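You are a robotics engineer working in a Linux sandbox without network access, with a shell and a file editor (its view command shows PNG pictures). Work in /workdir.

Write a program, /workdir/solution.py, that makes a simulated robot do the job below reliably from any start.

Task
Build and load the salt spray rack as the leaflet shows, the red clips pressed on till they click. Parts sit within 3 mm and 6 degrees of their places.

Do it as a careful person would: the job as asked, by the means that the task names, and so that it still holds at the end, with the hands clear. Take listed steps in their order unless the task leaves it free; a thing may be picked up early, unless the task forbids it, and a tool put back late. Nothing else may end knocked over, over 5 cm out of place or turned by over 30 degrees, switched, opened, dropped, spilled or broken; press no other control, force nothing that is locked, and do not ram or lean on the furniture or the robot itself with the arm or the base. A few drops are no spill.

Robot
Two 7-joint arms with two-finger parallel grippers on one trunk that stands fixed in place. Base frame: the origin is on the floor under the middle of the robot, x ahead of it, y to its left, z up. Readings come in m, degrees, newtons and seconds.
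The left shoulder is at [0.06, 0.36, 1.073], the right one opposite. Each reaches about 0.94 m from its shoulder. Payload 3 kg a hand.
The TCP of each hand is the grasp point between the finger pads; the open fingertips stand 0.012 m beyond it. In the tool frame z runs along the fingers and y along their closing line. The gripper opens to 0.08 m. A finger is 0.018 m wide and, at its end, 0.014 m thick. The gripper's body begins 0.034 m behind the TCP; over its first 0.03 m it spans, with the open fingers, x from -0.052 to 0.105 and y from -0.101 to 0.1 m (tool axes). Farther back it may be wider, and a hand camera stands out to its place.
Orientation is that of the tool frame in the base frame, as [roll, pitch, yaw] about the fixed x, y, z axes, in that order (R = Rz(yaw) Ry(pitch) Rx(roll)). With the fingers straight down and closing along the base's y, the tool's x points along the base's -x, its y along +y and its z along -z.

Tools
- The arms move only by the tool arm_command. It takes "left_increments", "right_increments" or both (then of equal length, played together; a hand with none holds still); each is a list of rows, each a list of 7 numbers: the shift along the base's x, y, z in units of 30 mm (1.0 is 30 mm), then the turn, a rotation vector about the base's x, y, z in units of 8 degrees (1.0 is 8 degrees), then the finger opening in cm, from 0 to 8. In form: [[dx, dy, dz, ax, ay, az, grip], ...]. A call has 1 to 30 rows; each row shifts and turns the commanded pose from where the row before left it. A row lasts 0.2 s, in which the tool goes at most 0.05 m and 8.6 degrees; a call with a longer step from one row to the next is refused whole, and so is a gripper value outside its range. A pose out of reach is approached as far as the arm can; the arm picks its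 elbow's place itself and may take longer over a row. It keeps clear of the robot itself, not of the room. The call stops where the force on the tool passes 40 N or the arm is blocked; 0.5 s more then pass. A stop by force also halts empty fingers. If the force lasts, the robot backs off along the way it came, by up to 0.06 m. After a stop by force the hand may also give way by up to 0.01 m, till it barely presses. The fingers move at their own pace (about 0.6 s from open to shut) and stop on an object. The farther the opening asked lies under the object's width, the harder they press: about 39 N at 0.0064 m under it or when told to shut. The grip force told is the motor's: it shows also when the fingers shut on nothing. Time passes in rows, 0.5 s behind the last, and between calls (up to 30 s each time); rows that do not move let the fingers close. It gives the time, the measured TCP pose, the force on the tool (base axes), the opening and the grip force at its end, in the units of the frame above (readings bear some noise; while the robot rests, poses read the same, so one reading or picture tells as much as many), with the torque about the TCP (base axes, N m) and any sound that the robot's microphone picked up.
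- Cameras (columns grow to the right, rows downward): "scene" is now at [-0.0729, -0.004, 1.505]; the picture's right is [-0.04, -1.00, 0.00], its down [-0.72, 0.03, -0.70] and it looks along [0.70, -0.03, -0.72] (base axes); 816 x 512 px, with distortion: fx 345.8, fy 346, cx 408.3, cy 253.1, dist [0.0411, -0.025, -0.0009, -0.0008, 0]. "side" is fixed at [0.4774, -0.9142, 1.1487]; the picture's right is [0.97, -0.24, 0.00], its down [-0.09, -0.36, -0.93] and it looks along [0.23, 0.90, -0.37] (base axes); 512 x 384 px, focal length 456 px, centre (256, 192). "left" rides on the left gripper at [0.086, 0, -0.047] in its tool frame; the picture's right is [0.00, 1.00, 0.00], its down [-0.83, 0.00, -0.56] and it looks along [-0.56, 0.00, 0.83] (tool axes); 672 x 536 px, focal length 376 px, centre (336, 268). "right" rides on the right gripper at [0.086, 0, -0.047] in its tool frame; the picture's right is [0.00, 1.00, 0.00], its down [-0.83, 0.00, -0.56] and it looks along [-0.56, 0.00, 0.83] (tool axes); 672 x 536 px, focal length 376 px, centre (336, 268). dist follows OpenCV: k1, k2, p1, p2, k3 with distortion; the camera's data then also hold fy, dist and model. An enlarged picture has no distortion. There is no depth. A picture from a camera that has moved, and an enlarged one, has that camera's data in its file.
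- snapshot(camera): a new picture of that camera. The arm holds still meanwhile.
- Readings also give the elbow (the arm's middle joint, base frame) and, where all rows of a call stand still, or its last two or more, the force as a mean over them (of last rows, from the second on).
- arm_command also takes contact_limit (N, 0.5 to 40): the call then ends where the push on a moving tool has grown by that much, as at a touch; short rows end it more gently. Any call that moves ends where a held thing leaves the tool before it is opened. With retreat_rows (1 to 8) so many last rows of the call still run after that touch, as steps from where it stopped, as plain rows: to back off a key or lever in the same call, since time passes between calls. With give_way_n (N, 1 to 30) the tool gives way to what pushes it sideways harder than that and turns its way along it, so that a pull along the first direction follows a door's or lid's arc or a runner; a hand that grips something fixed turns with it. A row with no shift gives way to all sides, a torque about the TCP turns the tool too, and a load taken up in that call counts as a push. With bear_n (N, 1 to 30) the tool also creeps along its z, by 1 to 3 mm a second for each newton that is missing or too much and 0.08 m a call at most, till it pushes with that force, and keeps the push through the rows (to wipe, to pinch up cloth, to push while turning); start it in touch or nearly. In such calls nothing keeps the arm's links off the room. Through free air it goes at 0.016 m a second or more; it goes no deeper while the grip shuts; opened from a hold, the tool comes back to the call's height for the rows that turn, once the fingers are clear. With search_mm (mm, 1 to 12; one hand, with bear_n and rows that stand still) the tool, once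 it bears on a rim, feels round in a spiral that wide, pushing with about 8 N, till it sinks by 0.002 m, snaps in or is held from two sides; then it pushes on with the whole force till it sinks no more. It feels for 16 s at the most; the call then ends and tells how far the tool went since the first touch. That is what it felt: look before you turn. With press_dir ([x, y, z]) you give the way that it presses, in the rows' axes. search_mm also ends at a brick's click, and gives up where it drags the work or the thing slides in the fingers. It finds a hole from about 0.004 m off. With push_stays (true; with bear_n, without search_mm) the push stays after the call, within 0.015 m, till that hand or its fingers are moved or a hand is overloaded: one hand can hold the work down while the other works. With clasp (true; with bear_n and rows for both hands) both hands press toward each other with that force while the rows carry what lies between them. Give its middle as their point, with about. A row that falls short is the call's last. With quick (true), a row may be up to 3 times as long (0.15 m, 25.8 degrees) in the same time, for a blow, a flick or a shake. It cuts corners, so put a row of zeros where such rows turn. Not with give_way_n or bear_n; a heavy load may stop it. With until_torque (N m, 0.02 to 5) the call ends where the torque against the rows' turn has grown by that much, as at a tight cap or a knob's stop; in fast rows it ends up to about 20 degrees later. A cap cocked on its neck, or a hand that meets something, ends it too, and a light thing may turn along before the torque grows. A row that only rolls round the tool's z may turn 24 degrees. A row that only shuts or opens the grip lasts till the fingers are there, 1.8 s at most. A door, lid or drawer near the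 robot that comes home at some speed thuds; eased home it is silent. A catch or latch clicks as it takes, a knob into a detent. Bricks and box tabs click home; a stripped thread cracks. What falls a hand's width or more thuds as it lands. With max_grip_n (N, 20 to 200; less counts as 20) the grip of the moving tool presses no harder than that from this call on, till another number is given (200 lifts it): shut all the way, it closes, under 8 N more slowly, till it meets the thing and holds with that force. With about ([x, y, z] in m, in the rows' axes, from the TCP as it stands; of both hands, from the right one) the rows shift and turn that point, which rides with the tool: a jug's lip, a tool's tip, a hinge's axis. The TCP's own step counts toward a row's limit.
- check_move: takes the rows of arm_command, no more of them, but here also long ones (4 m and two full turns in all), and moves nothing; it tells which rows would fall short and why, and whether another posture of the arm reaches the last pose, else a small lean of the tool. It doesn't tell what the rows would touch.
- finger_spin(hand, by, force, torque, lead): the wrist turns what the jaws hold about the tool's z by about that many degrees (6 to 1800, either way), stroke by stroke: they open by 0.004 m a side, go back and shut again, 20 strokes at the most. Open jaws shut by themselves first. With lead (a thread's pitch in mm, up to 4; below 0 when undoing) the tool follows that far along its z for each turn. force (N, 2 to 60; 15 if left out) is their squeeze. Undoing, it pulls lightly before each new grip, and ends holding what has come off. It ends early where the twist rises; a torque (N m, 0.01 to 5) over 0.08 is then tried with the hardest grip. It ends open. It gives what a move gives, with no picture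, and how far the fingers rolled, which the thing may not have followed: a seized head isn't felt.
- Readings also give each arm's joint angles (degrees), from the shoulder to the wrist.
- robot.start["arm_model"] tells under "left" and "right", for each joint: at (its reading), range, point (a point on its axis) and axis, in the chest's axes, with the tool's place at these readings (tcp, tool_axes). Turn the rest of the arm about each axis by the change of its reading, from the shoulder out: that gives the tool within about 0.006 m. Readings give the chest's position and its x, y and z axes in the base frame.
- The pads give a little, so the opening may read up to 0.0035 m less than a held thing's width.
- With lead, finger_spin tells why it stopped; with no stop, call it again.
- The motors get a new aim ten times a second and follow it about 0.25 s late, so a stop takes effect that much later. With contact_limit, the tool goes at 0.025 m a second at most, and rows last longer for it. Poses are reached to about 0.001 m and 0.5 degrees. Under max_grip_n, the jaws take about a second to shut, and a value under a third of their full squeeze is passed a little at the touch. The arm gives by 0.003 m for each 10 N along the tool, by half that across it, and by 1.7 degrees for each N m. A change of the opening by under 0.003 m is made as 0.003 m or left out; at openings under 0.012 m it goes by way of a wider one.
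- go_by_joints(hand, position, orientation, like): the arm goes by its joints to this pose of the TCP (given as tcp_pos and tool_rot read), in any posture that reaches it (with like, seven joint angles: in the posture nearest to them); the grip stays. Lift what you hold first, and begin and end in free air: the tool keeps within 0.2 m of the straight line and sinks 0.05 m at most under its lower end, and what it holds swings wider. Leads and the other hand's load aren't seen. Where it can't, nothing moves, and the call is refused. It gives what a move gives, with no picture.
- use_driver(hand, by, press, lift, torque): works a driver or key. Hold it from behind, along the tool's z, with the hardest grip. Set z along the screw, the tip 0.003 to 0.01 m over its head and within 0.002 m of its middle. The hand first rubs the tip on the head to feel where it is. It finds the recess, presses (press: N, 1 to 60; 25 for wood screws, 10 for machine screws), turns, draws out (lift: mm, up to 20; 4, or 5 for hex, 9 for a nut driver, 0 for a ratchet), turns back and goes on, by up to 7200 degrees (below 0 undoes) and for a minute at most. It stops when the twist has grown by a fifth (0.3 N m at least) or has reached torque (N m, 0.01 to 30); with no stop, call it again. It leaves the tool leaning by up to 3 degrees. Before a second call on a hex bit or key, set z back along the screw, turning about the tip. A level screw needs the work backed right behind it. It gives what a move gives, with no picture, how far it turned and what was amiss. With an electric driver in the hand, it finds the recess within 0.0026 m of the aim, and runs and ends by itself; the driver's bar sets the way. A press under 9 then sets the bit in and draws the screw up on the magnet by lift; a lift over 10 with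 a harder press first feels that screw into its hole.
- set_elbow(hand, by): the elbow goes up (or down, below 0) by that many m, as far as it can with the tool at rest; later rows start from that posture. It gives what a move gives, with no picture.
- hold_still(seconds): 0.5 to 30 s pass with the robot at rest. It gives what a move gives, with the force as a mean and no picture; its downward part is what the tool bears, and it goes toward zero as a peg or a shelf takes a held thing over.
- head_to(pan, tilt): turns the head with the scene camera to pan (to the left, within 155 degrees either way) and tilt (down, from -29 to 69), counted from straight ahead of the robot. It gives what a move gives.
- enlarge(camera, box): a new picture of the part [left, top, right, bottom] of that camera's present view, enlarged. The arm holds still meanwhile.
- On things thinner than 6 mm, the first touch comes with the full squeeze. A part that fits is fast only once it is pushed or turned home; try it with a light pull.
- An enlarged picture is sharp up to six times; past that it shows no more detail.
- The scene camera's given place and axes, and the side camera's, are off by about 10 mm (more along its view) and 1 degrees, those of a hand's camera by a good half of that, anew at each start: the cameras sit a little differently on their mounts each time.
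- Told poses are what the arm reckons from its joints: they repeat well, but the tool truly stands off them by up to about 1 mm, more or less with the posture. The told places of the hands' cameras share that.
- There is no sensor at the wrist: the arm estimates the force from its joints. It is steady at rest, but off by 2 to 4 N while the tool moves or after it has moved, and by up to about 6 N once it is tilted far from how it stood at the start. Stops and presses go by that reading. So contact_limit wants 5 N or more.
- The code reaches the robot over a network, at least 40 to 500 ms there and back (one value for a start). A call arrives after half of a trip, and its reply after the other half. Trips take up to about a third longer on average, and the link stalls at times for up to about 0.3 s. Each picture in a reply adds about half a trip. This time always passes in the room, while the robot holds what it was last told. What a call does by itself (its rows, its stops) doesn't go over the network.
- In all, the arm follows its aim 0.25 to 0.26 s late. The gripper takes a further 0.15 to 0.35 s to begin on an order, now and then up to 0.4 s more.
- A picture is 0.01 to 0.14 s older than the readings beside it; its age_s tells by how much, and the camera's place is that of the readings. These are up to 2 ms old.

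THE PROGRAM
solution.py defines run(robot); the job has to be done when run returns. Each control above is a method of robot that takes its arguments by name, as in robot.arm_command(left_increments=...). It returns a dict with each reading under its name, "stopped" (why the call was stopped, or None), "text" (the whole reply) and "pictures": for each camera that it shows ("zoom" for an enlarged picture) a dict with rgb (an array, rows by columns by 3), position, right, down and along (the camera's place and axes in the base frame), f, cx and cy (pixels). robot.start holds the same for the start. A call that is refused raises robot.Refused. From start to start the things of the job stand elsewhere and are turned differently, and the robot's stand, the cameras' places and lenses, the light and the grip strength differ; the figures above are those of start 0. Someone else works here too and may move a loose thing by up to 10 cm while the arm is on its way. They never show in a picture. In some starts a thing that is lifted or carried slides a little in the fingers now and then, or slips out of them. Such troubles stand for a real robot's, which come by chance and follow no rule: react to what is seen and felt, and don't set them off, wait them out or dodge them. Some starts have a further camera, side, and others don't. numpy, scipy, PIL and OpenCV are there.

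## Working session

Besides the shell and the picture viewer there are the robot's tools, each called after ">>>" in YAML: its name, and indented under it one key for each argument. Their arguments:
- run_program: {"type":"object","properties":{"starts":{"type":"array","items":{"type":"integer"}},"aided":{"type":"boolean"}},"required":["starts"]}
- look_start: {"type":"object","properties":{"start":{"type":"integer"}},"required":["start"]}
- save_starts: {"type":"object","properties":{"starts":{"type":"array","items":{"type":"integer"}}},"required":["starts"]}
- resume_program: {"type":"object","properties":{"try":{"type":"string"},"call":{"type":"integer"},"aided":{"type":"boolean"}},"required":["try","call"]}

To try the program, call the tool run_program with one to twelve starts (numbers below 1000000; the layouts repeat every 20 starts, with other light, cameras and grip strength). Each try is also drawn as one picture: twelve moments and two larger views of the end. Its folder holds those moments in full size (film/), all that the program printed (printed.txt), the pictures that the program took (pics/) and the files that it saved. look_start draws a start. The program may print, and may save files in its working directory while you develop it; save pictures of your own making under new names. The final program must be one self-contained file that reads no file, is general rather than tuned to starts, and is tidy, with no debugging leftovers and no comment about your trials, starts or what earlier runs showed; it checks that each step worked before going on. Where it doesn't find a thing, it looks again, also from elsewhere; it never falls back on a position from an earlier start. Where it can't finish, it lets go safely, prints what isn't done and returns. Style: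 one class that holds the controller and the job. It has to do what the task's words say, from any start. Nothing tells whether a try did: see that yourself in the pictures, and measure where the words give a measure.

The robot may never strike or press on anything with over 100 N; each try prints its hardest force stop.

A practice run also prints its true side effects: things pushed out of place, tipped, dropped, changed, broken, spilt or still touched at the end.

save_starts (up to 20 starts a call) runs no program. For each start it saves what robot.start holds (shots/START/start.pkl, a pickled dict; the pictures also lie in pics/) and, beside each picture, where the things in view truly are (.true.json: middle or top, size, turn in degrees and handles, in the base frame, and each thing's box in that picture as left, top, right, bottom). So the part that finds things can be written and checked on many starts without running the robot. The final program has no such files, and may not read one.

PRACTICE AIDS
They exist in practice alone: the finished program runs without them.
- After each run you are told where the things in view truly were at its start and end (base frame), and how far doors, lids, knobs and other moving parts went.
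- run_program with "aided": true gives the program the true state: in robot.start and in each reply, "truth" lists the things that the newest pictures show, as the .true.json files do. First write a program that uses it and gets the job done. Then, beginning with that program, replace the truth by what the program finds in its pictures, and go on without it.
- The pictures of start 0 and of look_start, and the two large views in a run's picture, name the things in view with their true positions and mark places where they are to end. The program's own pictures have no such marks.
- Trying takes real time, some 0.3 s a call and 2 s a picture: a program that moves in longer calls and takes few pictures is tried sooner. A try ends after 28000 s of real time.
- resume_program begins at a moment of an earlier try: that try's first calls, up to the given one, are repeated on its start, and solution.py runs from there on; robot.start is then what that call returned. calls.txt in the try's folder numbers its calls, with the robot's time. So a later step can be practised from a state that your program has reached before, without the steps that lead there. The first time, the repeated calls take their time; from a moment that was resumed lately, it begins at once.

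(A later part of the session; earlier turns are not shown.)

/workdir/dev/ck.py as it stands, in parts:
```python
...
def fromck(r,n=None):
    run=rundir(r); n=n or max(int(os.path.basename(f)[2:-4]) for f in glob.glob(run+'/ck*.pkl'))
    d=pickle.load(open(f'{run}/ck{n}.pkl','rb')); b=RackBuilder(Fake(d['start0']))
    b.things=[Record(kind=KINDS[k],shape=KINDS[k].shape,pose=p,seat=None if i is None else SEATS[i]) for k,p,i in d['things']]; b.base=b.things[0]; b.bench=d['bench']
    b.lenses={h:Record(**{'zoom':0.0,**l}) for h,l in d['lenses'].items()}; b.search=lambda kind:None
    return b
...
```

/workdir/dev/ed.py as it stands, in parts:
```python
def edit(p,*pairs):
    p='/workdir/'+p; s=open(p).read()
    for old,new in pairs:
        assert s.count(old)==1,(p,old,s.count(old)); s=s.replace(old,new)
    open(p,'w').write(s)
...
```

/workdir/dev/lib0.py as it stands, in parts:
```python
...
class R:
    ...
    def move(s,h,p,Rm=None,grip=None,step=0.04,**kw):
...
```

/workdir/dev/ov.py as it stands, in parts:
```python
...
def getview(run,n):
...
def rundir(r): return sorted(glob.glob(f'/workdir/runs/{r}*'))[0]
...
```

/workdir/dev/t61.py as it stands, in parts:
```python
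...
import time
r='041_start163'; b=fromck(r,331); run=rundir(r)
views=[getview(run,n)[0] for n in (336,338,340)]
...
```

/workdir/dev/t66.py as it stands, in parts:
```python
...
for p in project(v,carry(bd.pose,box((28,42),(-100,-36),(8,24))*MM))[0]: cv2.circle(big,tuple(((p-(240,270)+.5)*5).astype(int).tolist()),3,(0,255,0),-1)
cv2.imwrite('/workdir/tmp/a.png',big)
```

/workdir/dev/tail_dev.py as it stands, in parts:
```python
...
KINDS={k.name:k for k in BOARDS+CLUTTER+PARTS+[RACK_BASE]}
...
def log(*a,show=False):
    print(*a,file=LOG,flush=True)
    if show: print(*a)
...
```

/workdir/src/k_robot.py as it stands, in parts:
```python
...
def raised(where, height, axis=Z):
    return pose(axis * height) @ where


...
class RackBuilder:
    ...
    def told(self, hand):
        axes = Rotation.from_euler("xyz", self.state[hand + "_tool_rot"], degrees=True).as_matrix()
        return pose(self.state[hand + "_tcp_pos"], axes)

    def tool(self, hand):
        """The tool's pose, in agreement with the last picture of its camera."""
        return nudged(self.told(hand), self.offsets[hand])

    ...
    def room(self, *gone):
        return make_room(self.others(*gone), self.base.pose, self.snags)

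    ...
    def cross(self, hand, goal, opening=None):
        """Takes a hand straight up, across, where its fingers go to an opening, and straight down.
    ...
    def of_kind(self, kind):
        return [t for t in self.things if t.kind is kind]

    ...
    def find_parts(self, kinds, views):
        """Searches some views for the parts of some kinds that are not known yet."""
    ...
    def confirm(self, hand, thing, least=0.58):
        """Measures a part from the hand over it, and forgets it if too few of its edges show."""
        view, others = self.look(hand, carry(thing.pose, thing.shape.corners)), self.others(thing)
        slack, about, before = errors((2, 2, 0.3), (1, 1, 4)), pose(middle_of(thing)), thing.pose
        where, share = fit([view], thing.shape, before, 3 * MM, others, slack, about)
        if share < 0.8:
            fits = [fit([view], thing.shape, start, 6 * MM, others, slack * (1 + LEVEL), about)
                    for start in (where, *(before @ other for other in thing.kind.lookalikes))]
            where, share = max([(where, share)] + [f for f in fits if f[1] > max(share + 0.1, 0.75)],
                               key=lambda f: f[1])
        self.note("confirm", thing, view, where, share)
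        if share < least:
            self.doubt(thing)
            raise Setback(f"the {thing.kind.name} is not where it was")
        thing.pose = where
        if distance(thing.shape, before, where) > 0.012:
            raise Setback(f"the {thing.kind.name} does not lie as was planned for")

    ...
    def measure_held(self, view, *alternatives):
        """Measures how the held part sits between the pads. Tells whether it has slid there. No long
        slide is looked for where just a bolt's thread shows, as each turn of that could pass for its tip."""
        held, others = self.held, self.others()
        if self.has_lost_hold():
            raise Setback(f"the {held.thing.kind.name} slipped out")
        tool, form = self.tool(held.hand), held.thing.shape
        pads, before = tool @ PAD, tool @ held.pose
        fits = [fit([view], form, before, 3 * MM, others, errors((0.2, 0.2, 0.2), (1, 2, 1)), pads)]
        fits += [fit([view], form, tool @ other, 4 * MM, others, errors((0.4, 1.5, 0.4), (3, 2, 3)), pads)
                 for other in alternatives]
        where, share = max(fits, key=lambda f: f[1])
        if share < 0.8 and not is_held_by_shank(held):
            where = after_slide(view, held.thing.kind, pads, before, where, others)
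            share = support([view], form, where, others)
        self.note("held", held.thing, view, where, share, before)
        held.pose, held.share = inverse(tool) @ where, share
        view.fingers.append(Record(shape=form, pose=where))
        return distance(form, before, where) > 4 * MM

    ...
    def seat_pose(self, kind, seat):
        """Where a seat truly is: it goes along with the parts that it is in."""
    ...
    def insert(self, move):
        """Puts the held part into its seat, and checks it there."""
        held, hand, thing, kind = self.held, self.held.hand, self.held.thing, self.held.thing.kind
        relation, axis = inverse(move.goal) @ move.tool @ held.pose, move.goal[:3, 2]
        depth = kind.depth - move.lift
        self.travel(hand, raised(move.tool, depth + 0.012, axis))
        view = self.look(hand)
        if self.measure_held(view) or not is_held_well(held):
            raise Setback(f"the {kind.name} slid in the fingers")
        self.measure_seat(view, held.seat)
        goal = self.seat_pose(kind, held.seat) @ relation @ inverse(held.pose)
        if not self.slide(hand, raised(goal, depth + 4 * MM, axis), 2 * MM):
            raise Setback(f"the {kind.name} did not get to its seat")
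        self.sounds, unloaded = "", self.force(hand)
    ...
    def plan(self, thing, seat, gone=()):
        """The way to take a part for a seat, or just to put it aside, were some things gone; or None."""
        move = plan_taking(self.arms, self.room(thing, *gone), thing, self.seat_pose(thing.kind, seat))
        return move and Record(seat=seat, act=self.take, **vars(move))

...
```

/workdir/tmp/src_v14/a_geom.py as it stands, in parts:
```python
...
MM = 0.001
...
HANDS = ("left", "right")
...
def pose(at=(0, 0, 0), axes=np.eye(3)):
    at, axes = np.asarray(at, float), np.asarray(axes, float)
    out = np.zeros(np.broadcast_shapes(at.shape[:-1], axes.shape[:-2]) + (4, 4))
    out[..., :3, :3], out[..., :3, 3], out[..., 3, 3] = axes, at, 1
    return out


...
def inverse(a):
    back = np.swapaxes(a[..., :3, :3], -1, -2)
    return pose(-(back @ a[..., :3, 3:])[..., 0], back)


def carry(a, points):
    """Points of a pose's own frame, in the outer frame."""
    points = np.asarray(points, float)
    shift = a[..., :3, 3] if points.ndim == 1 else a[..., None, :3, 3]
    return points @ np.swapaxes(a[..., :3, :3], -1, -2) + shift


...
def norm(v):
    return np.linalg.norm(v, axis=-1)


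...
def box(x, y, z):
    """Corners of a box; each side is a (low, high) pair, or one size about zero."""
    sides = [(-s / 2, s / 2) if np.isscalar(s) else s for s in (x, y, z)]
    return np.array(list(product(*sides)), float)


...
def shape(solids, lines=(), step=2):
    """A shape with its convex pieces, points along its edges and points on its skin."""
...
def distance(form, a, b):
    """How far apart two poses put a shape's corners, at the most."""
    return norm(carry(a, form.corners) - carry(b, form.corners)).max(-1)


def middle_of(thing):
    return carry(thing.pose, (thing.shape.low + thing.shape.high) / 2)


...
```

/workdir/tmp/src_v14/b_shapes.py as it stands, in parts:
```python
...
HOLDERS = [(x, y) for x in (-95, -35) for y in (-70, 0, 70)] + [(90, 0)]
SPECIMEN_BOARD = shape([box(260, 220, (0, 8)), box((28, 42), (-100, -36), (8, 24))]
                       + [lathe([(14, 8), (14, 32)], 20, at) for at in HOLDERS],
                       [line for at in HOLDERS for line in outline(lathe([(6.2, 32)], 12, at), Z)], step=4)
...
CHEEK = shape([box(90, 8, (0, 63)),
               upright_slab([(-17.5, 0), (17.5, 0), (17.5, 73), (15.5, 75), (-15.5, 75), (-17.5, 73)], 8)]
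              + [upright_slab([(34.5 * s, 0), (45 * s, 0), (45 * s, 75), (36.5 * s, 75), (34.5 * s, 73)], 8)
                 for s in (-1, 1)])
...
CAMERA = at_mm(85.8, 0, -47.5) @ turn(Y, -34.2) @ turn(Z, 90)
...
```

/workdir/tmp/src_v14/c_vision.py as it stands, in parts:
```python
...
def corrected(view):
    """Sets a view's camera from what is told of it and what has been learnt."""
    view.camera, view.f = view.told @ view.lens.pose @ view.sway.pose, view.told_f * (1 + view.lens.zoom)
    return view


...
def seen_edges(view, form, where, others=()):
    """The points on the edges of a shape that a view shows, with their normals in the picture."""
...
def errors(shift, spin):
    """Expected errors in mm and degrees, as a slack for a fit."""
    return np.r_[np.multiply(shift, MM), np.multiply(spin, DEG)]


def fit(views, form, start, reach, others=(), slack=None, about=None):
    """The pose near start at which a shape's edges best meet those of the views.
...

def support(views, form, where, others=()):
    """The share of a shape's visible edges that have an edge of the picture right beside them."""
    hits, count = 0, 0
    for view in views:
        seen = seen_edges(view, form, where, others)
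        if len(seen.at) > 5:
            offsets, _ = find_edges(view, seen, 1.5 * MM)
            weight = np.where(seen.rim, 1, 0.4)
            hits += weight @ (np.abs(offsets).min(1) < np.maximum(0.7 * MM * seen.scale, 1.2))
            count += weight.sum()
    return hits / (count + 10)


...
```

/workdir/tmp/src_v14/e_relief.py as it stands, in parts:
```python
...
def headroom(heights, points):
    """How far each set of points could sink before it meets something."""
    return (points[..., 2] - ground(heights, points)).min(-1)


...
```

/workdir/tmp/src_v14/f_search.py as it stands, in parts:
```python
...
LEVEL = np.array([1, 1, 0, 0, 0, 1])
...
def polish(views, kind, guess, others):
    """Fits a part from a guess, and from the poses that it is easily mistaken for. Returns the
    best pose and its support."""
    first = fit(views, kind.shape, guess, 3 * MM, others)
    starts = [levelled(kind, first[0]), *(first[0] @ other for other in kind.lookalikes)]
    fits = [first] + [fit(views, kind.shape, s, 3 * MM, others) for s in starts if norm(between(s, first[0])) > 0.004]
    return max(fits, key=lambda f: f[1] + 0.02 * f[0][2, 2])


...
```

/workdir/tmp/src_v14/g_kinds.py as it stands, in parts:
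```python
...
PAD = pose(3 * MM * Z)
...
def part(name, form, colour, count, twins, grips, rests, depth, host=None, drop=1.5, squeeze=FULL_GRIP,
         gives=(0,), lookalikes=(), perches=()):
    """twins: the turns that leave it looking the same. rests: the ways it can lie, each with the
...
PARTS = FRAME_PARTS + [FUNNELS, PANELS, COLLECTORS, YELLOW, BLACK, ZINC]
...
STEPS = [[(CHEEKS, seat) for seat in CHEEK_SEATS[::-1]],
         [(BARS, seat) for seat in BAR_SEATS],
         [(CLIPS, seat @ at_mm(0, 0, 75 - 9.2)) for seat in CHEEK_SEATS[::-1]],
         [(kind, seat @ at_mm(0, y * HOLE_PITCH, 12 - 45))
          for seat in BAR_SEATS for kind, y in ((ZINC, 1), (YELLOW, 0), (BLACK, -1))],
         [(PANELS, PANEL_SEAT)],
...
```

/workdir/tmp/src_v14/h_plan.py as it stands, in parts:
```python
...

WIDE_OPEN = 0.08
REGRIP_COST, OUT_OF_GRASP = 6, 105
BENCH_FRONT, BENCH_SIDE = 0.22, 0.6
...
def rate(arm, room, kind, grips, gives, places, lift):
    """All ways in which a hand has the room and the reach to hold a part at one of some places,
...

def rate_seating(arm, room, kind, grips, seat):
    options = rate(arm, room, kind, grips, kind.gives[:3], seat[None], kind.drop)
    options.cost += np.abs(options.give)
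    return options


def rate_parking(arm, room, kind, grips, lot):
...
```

```bash
cd /workdir/dev; cat > t67.py <<'E'
from ck import *
ims=[]
for r,n in (('042_start181',50),('041_start163',58)):
    run=rundir(r); v,d,things,fits=getview(run,n); tool=v.told@inverse(CAMERA); before=tool@d['held']; p=fits[0][2]
    for w in (before,p):
        im=v.raw[...,::-1].copy(); im=cv2.resize(im[180:536,256:416],None,fx=2.4,fy=2.4,interpolation=cv2.INTER_CUBIC)
        for q in seen_edges(v,CHEEK,w,[]).pixels: cv2.circle(im,tuple(((q-(256,180)+.5)*2.4).astype(int).tolist()),1,(0,255,0),-1)
        cv2.putText(im,'%.2f'%support([v],CHEEK,w),(3,20),0,0.7,(0,255,255),2); ims.append(im)
cv2.imwrite('/workdir/tmp/a.png',np.hstack(ims))
E
OMP_NUM_THREADS=1 python t67.py; grep -h -A4 "max_grip_n': 200" ../runs/04[012]*/log.txt | grep "held cheek" | sed 's/.*moved//' | tr '\n' ' ' | cut -c1-2500
```

```text
 [-0.3  0.2 -0.1] [0.3 0.5 0.3]  [-0.4 -0.1 -0.1] [-0.5  0.7  0.5]  [-0.2  0.1 -0.2] [0.2 0.3 0.1]  [ 0.4 -0.1 -0.1] [-0.1 -0.4  0.1]  [-0.1  0.  -0.2] [ 0.1  0.4 -0. ]  [ 0.   0.  -0.1] [-0.   0.2 -0.2]  [-0.3  0.2 -0.6] [-0.2  1.1  0.1]  [-0.1  0.   0.1] [-0.   0.7 -0. ]  [ 0.2 -0.  -0. ] [-0.  -0.6  0.1]  [ 0.5 -0.  -0. ] [ 0.  -1.1  0.1]  [-0.2  0.   0.2] [ 0.2  0.  -0.3]  [-0.2  0.   0. ] [ 0.   0.7 -0.2]  [-0.1 -0.1 -0. ] [-0.   0.4  0.2]  [-0.4  0.2  0.1] [-0.3  1.   0.8]  [-0.   0.1  0.1] [ 0.1 -0.1  0. ]  [ 0.2  0.  -0.1] [ 0.1 -0.3 -0.1]  [-0.5  0.  -0.2] [0.1 1.5 0.1]  [-0.8  0.1 -0.1] [0.1 1.9 0. ]  [-0.1 -0.1  0. ] [0.1 0.5 0.2]  [-0.5 -0.  -0.1] [0.1 1.  0.1]  [ 0.2  0.1 -0.1] [ 0.1 -0.5  0.1]  [-0.4 -0.  -0.2] [-0.2  0.4  0. ]  [-0.1  0.  -0.1] [0.1 0.3 0. ]  [ 1.5 -0.1 -0.1] [-0.4 -4.  -0.1]  [-0.1  0.1  0.2] [0.4 0.  0.1]  [-0.1 -0.1  0.1] [-0.1  1.  -0.1]  [0.5 0.3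 0. ] [ 0.3 -1.2  0.2]  [-0.2 -0.1 -0. ] [-0.   0.5 -0.1]  [ 0.1  0.  -0.1] [ 0.  -0.5 -0. ]  [ 0.2 -0.   0. ] [-0.  0. -0.]  [-0.1  0.  -0. ] [ 0.1  0.  -0.1]  [ 0.1 -0.   0.1] [ 0.  -0.6 -0.1]  [ 0.1 -0.  -0.1] [-0.1 -0.3 -0. ]  [ 0.4  0.  -0.1] [ 0.2 -0.7  0. ]  [-0.1 -0.2 -0. ] [-0.4  0.3 -0. ]  [ 0.1 -0.   0.1] [-0.  -0.3 -0.1]  [-0.1 -0.   0. ] [-0.1 -0.5  0. ]  [ 0.2  0.  -0.1] [ 0.  -0.2  0. ]  [0.1 0.  0.2] [ 0.1  0.2 -0.1]  [ 0.5 -0.1 -0. ] [-0.2 -0.4 -0.2]  [ 1.3 -0.1  0. ] [-0.3 -3.2  0.2]  [0.4 0.  0.5] [-0.1 -1.2  0.2]  [-0.3 -0.  -0. ] [-0.   0.4 -0. ]  [ 0.2 -0.1  0.3] [-0.1 -0.5 -0.1]  [-0.2  0.  -0.1] [ 0.1  0.4 -0.1]  [-0.1 -0.1 -0. ] [-0.1  0.  -0. ]  [ 0.2 -0.  -0.1] [-0.1 -0.2  0.1]  [ 1.2 -0.1  0. ] [-0.4 -3.2 -0.2]  [ 0.4 -0.   0.2] [ 0.  -0.2 -0. ]  [-0.1  0.1 -0.1] [-0.1 -0.  -0.2]  [ 0.4 -0.  -0.1] [-0. -1. -0.]  [-0.  -0.  -0.1] [-0.  -0.1  0.1]  [0.  0.  0.1] [-0.   0.8 -0. ]  [-0.  -0.  -0.1] [-0.  -0.1  0.1]  [ 0.2 -0.  -0.1] [-0.1 -0.4  0.1]  [-0.3 -0.1 -0.1] [-0.1  0.4 -0. ]  [ 0.  -0.1 -0. ] [-0.3  0.3 -0. ]  [ 0.2  0.1 -0.1] [ 0.2 -0.5  0.1]  [-0.2 -0.1 -0.1] [-0.1  0.6  0.1] 
```

View /workdir/tmp/a.png

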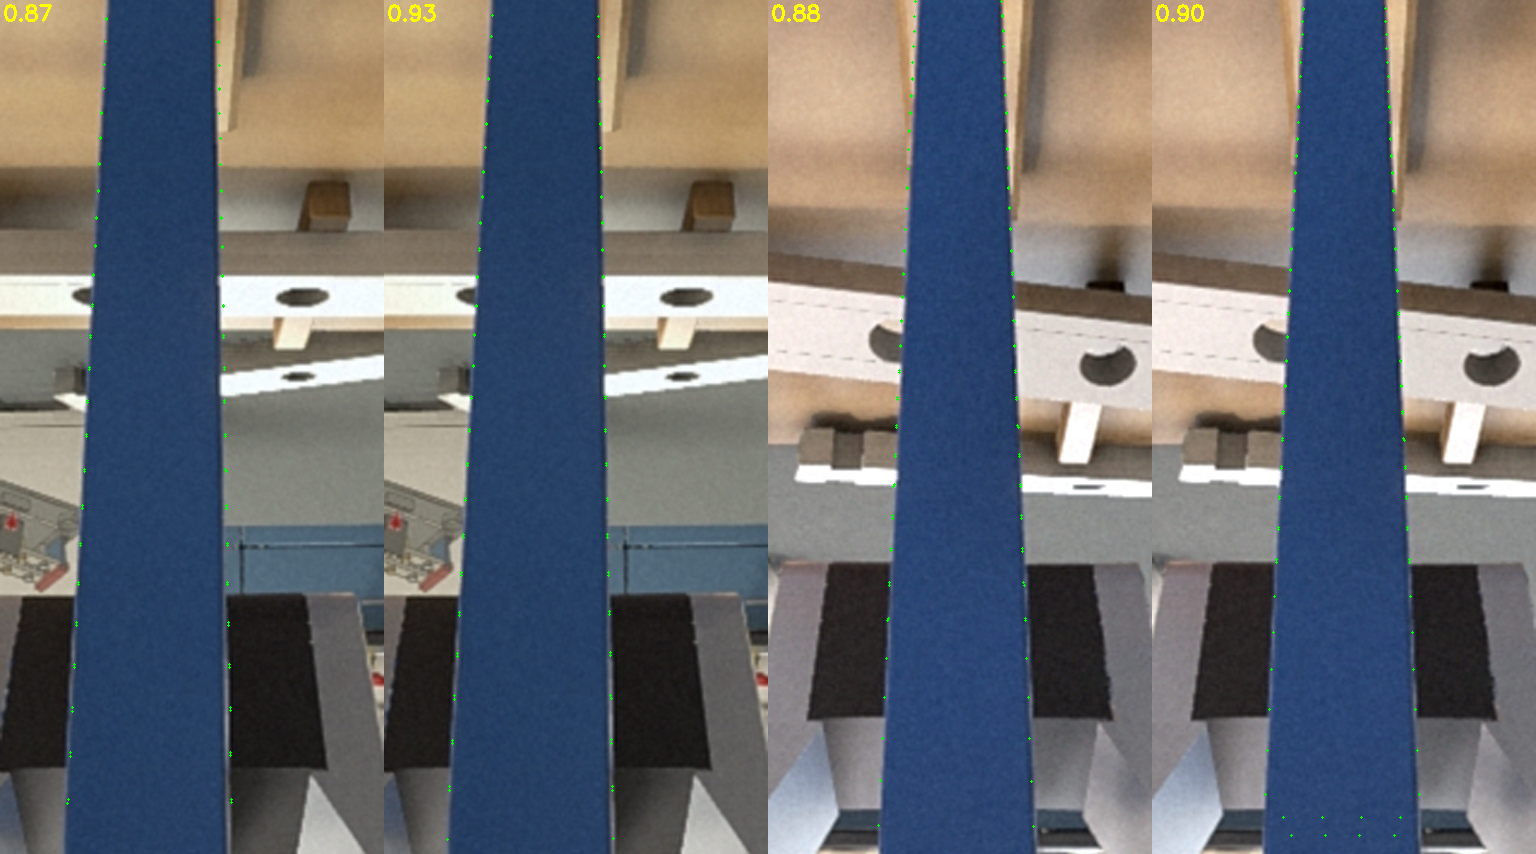

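```bash
cd /workdir/dev; cat > t67.py <<'E'
from ck import *
ims=[]
for r,n in (('042_start181',50),('041_start163',58)):
    run=rundir(r); v,d,things,fits=getview(run,n); tool=v.told@inverse(CAMERA); before=tool@d['held']; p=fits[0][2]
    top=int(seen_edges(v,CHEEK,before,[]).pixels[:,1].min()); y0=max(0,top-25); print(top, np.round(d['held'],3), np.round(carry(inverse(before),v.camera[:3,3])*1000))
    for w in (before,p):
        im=v.raw[...,::-1].copy(); im=cv2.resize(im[y0:y0+70,301:371],None,fx=5,fy=5,interpolation=cv2.INTER_CUBIC)
        for q in seen_edges(v,CHEEK,w,[]).pixels: cv2.circle(im,tuple(((q-(301,y0)+.5)*5).astype(int).tolist()),2,(0,255,0),-1)
        cv2.putText(im,'%.2f'%support([v],CHEEK,w),(3,20),0,0.7,(0,255,255),2); ims.append(im)
cv2.imwrite('/workdir/tmp/a.png',np.hstack(ims))
E
OMP_NUM_THREADS=1 python t67.py
```

```text
131 [[-0.862  0.    -0.507  0.03 ]
 [ 0.     1.    -0.     0.   ]
 [ 0.507 -0.    -0.862  0.054]
 [ 0.     0.     0.     1.   ]] [-97.   1.  53.]
154 [[-0.941  0.    -0.339  0.02 ]
 [ 0.     1.    -0.     0.   ]
 [ 0.339 -0.    -0.941  0.057]
 [ 0.     0.     0.     1.   ]] [-102.    1.   74.]
```

View /workdir/tmp/a.png

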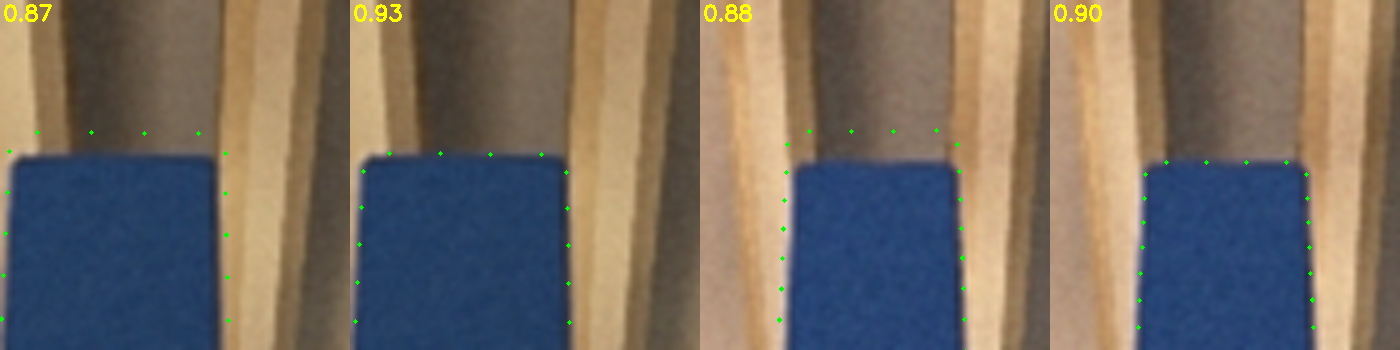

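```bash
cd /workdir/dev; cat > t68.py <<'E'
"""first look at parts lifted from upright: error of tilt and of the foot with different priors"""
from ck import *
PR=[((.2,.2,.2),(1,2,1)),((.5,.2,.5),(1,1.2,1)),((.7,.2,.7),(1,1,1)),((1,.2,1),(1,1,1)),((.7,.2,.7),(1,.6,1))]
res={}
for name in sys.argv[1:]:
  for run in sorted(glob.glob(f'/workdir/runs/{name}*')):
    L=open(run+'/log.txt').read().split('\n')
    for i,l in enumerate(L):
        if 'max_grip_n' not in l or i+3>=len(L) or not L[i+3].startswith('   held'): continue
        n=int(L[i+2].split()[0][1:]); v,d,things,fits=getview(run,n); k=fits[0][1]; kind=KINDS[k]
        tool=v.told@inverse(CAMERA); before=tool@d['held']
        if before[2,2]<0.995 or k in('clip','bar'): continue
        own=min([t for t in things if t.kind is kind],key=lambda t:distance(kind.shape,t.pose,before)); others=[t for t in things if t is not own]
        tilt=lambda w:np.degrees(np.cross(Z,w[:3,2])@tool[:3,1])
        fs=[fit([v],kind.shape,before,3*MM,others,errors(*p),tool@PAD) for p in PR]
        if fs[0][1]<0.6: continue
        res.setdefault(k.split()[-1],[]).append([tilt(before)]+[tilt(f[0]) for f in fs]+[f[1] for f in fs])
for k,a in res.items():
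    a=np.array(a); e=np.abs(a[:,:len(PR)+1]); print(k,len(a),'\n  median',np.round(np.median(e,0),2),'\n  90%',np.round(np.percentile(e,90,0),2),'\n  max',np.round(e.max(0),2),'share',np.round(a[:,len(PR)+1:].mean(0),3))
E
OMP_NUM_THREADS=1 timeout 560 python t68.py 042 040 036 > ../tmp/o1.txt 2>&1 & OMP_NUM_THREADS=1 timeout 560 python t68.py 041 037 > ../tmp/o2.txt 2>&1; wait; cat ../tmp/o1.txt ../tmp/o2.txt
```

```text
cheek 48 
  median [0.19 0.27 0.29 0.31 0.37 0.27] 
  90% [0.44 0.86 0.58 0.54 0.59 0.49] 
  max [1.57 1.96 0.85 0.7  0.83 0.94] share [0.919 0.919 0.92  0.92  0.919]
bolt 134 
  median [0.31 0.39 0.36 0.34 0.39 0.34] 
  90% [0.66 1.21 0.92 0.9  0.93 0.84] 
  max [1.21 2.37 1.99 1.9  1.83 1.68] share [0.856 0.86  0.859 0.859 0.859]
panel 23 
  median [0.69 0.21 0.18 0.2  0.22 0.25] 
  90% [1.4  0.54 0.37 0.61 0.59 0.8 ] 
  max [2.16 0.79 0.61 1.17 1.07 1.42] share [0.9   0.904 0.903 0.902 0.903]
collector 25 
  median [0.42 0.54 0.59 0.62 0.64 0.6 ] 
  90% [0.59 0.78 0.96 1.03 0.91 0.88] 
  max [0.69 1.73 1.29 1.23 1.23 1.11] share [0.887 0.888 0.888 0.885 0.888]
funnel 24 
  median [0.16 0.15 0.15 0.13 0.14 0.14] 
  90% [0.6  0.41 0.37 0.37 0.37 0.35] 
  max [0.97 0.77 0.57 0.55 0.54 0.52] share [0.892 0.891 0.891 0.892 0.892]
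cheek 39 
  median [0.2  0.36 0.34 0.34 0.36 0.27] 
  90% [0.58 1.4  0.86 0.65 0.6  0.47] 
  max [1.69 4.09 1.08 1.1  1.18 0.92] share [0.902 0.904 0.907 0.908 0.903]
bolt 94 
  median [0.28 0.48 0.46 0.45 0.46 0.43] 
  90% [0.77 1.19 1.24 1.14 1.07 0.97] 
  max [1.49 3.47 2.4  2.42 2.51 2.04] share [0.846 0.854 0.853 0.857 0.854]
panel 14 
  median [0.8  0.19 0.14 0.14 0.13 0.2 ] 
  90% [1.52 0.54 0.57 0.62 0.64 0.92] 
  max [2.01 1.78 1.72 1.71 1.69 1.72] share [0.872 0.874 0.873 0.877 0.874]
collector 15 
  median [0.32 0.59 0.69 0.66 0.7  0.66] 
  90% [0.68 1.49 1.23 1.03 1.08 0.95] 
  max [1.51 4.39 4.42 4.4  4.44 3.59] share [0.869 0.868 0.876 0.875 0.869]
funnel 12 
  median [0.15 0.16 0.13 0.15 0.15 0.07] 
  90% [0.58 0.65 0.45 0.37 0.35 0.34] 
  max [0.61 0.79 0.75 0.71 0.81 0.69] share [0.872 0.874 0.875 0.873 0.875]
```

```bash
cd /workdir/dev; cp -r ../src ../tmp/src_v15; cat > /tmp/e2.py <<'E'
import sys; sys.path.insert(0,'/workdir/dev')
from ed import *
edit('src/c_vision.py',
('''def support(views, form, where, others=()):
    """The share of a shape's visible edges that have an edge of the picture right beside them."""
''','''def tally(views, form, where, others):
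    """How many of a shape's visible edge points have an edge of the picture right beside them, of how many."""
'''),
('''    return hits / (count + 10)
''','''    return hits, count


def support(views, form, where, others=()):
    """The share of a shape's visible edges that the pictures confirm."""
    hits, count = tally(views, form, where, others)
    return hits / (count + 10)


def merit(views, form, where, others):
    """How much of the pictures a pose explains. Of two well supported poses, the one that hides
    edges which are there to be seen has less."""
    hits, count = tally(views, form, where, others)
    return hits - 0.4 * count
'''))
edit('src/f_search.py',
('key=lambda f: f[1] + 0.02 * f[0][2, 2])','key=lambda f: merit(views, kind.shape, f[0], others))'))
edit('src/b_shapes.py',
('''SPECIMEN_BOARD = shape([box(260, 220, (0, 8)), box((28, 42), (-100, -36), (8, 24))]
''','''PANEL_HOLDER = np.r_[box((28, 42), (-100, -36), (8, 24)), box((30, 40), (-98, -38), (26, 26))]
SPECIMEN_BOARD = shape([box(260, 220, (0, 8)), PANEL_HOLDER]
'''))
edit('src/h_plan.py',
('''def rate_seating(arm, room, kind, grips, seat):
    options = rate(arm, room, kind, grips, kind.gives[:3], seat[None], kind.drop)
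    options.cost += np.abs(options.give)
''','''def rate_seating(arm, room, kind, grips, seat):
    """The ways to seat a part. Those in which the camera loses sight of its foot cost more."""
    options = rate(arm, room, kind, grips, kind.gives[:3], seat[None], kind.drop)
    sight = np.linspace(seat[:3, 3], (options.tool @ CAMERA)[:, :3, 3], 20, axis=1)
    options.cost += np.abs(options.give) + 2 * (headroom(room.bare, sight + seat[:3, 2] * (kind.depth + HOVER)) < 0)
'''),
('WIDE_OPEN = 0.08\n','WIDE_OPEN, HOVER = 0.08, 0.012\n'))
edit('src/k_robot.py',
('raised(move.tool, depth + 0.012, axis)','raised(move.tool, depth + HOVER, axis)'),
('errors((0.2, 0.2, 0.2), (1, 2, 1)), pads)','errors((0.5, 0.2, 0.5), (1, 1.2, 1)), pads)'),
('''        if share < 0.8:
            fits = [fit([view], thing.shape, start, 6 * MM, others, slack * (1 + LEVEL), about)
                    for start in (where, *(before @ other for other in thing.kind.lookalikes))]
            where, share = max([(where, share)] + [f for f in fits if f[1] > max(share + 0.1, 0.75)],
                               key=lambda f: f[1])
''','''        rivals = [fit([view], thing.shape, start, 6 * MM, others, slack * (1 + LEVEL), about)
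                  for start in (where, *(before @ other for other in thing.kind.lookalikes))]
        fits = [(1.25, where, share)] + [(1, *rival) for rival in rivals if rival[1] > max(share, 0.75)]
        _, where, share = max(fits, key=lambda f: f[0] * merit([view], thing.shape, f[1], others))
'''))
E
python /tmp/e2.py; python build.py && python lint.py; python build.py tail_dev; cat > t69.py <<'E'
from ck import *
r='042_start187'; run=rundir(r); b=fromck(r,345)
for name in ('panel','collector'):
    t=b.of_kind(KINDS[name])[0]; seat=[s for st in STEPS for k,s in st if k is t.kind][0]
    m=b.plan(t,seat); print(name,m.hand,m.cost)
    for h in HANDS:
        o=rate_seating(b.arms[h],b.room(t),t.kind,t.kind.grips,b.seat_pose(t.kind,seat)); i=np.argsort(o.cost)[:40:5]
        print(h,np.round(o.cost[i],1),np.round((o.tool[i]@CAMERA)[:,0,3]-o.tool[i,0,3],2))
b=fromck(r,40); ns=(7,9,11,13,15,17,19,21,26,28,30,32,34,36,38,40); views=[getview(run,n) for n in ns]
for v,d,_,_ in views: v.lens=b.lenses[d['hand']]; corrected(v)
views=[v[0] for v in views]; old=b.things; b.things=[t for t in old if t.kind.fixture]; b.find_parts(PARTS,views)
for t in b.things[6:]:
    o=min((q for q in old if q.kind is t.kind),key=lambda q:norm(middle_of(q)-middle_of(t))); print(t.kind.name,np.round(middle_of(t),3),np.round(t.pose[2,2],1),'old',np.round(middle_of(o),3),np.round(o.pose[2,2],1))
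E
OMP_NUM_THREADS=1 python t69.py
```

```text
long []
panel right 0.306658196539654
left [ 0.   0.3  2.9 15. ] [ 0.09 -0.1  -0.07 -0.  ]
right [0.  0.3 2.2 inf] [ 0.09 -0.1  -0.07 -0.  ]
collector right 0.1783325133948402
left [0.1 0.3 0.8 1.3 1.5 1.6 1.8 2. ] [ 0.07 -0.09 -0.08  0.05 -0.07  0.07  0.07 -0.08]
right [0.1 0.4 0.9 1.  1.5 1.6 1.6 1.8] [ 0.08 -0.09  0.05  0.05  0.07  0.07 -0.08  0.06]
cheek [0.645 0.285 0.786] 1.0 old [0.645 0.285 0.786] 1.0
cheek [0.645 0.35  0.786] 1.0 old [0.645 0.351 0.786] 1.0
bar [0.755 0.265 0.764] 1.0 old [0.755 0.265 0.764] 1.0
bar [0.864 0.327 0.746] 1.0 old [0.864 0.328 0.746] -1.0
clip [0.562 0.108 0.747] 0.0 old [0.562 0.108 0.747] -0.0
clip [0.656 0.399 0.749] -1.0 old [0.656 0.399 0.742] 1.0
funnel [ 0.88  -0.326  0.771] 1.0 old [ 0.88  -0.327  0.771] 1.0
panel [ 0.735 -0.327  0.783] 1.0 old [ 0.735 -0.328  0.783] 1.0
collector [ 0.735 -0.19   0.778] 1.0 old [ 0.735 -0.19   0.778] 1.0
yellow bolt [ 0.562 -0.122  0.766] 1.0 old [ 0.562 -0.122  0.766] 1.0
yellow bolt [ 0.665 -0.189  0.775] 1.0 old [ 0.665 -0.19   0.775] 1.0
black bolt [ 0.73  -0.251  0.774] 1.0 old [ 0.73  -0.251  0.774] 1.0
black bolt [ 0.699 -0.458  0.766] 1.0 old [ 0.698 -0.458  0.766] 1.0
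zinc bolt [ 0.778 -0.315  0.774] 1.0 old [ 0.777 -0.315  0.774] 1.0
zinc bolt [ 0.681 -0.351  0.774] 1.0 old [ 0.681 -0.351  0.774] 1.0
```

```bash
cd /workdir; ls; ls src dev tmp | head -150; cat tmp/cfg.json; wc -l src/*.py solution.py
```

```text
__pycache__
dev
pics
runs
shots
solution.py
src
start0
tmp
dev:
ba.py
bt.py
build.py
ck.py
cr.py
ed.py
ev.py
ld.py
lg.sh
lib0.py
lint.py
log.txt
m1.py
m2.py
m3.py
m4.py
m5.py
m6.py
m7.py
m8.py
mont.py
off.py
ov.py
ov2.py
ov3.py
ov4.py
p1.py
p2.py
rs.py
s.sh
sm.py
stage1.py
t1.py
t10.py
t11.py
t12.py
t13.py
t14.py
t15.py
t16.py
t17.py
t18.py
t19.py
t2.py
t20.py
t21.py
t22.py
t23.py
t24.py
t25.py
t26.py
t27.py
t28.py
t29.py
t3.py
t30.py
t31.py
t32.py
t33.py
t34.py
t35.py
t36.py
t37.py
t38.py
t39.py
t4.py
t40.py
t41.py
t42.py
t43.py
t44.py
t45.py
t46.py
t47.py
t48.py
t49.py
t5.py
t50.py
t51.py
t52.py
t53.py
t54.py
t55.py
t56.py
t57.py
t58.py
t59.py
t6.py
t60.py
t61.py
t62.py
t63.py
t64.py
t65.py
t66.py
t67.py
t68.py
t69.py
t7.py
t8.py
t9.py
tail_dev.py
tail_survey.py
tr.py
util.py
v1.py
v2.py
w.sh

src:
a_geom.py
b_shapes.py
c_vision.py
d_arm.py
e_relief.py
f_search.py
g_kinds.py
h_plan.py
k_robot.py
z_run.py

tmp:
a.png
b.png
b0.txt
b1.txt
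bolt163.pkl
bw04.txt
bw1.txt
c.png
cfg.json
held_036.pkl
held_040.pkl
m0.png
m1.png
mont.py
o1.txt
o2.txt
p_1.txt
p_12.txt
p_14.txt
p_16.txt
p_18.txt
p_6.txt
p_a.txt
p_b.txt
pads.pkl
r0.4.txt
r0.txt
{}
   206 src/a_geom.py
    99 src/b_shapes.py
   224 src/c_vision.py
    64 src/d_arm.py
    64 src/e_relief.py
   171 src/f_search.py
   121 src/g_kinds.py
   320 src/h_plan.py
   939 src/k_robot.py
    10 src/z_run.py
  2322 solution.py
  4540 total
```

```bash
cd /workdir; grep -n "HOVER\|def rate_seating" src/*.py; cat dev/t69.py
```

```text
src/h_plan.py:7:WIDE_OPEN, HOVER = 0.08, 0.012
src/h_plan.py:121:def rate_seating(arm, room, kind, grips, seat):
src/h_plan.py:125:    options.cost += np.abs(options.give) + 2 * (headroom(room.bare, sight + seat[:3, 2] * (kind.depth + HOVER)) < 0)
src/k_robot.py:698:        self.travel(hand, raised(move.tool, depth + HOVER, axis))
from ck import *
r='042_start187'; run=rundir(r); b=fromck(r,345)
for name in ('panel','collector'):
    t=b.of_kind(KINDS[name])[0]; seat=[s for st in STEPS for k,s in st if k is t.kind][0]
    m=b.plan(t,seat); print(name,m.hand,m.cost)
    for h in HANDS:
        o=rate_seating(b.arms[h],b.room(t),t.kind,t.kind.grips,b.seat_pose(t.kind,seat)); i=np.argsort(o.cost)[:40:5]
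        print(h,np.round(o.cost[i],1),np.round((o.tool[i]@CAMERA)[:,0,3]-o.tool[i,0,3],2))
b=fromck(r,40); ns=(7,9,11,13,15,17,19,21,26,28,30,32,34,36,38,40); views=[getview(run,n) for n in ns]
for v,d,_,_ in views: v.lens=b.lenses[d['hand']]; corrected(v)
views=[v[0] for v in views]; old=b.things; b.things=[t for t in old if t.kind.fixture]; b.find_parts(PARTS,views)
for t in b.things[6:]:
    o=min((q for q in old if q.kind is t.kind),key=lambda q:norm(middle_of(q)-middle_of(t))); print(t.kind.name,np.round(middle_of(t),3),np.round(t.pose[2,2],1),'old',np.round(middle_of(o),3),np.round(o.pose[2,2],1))
```

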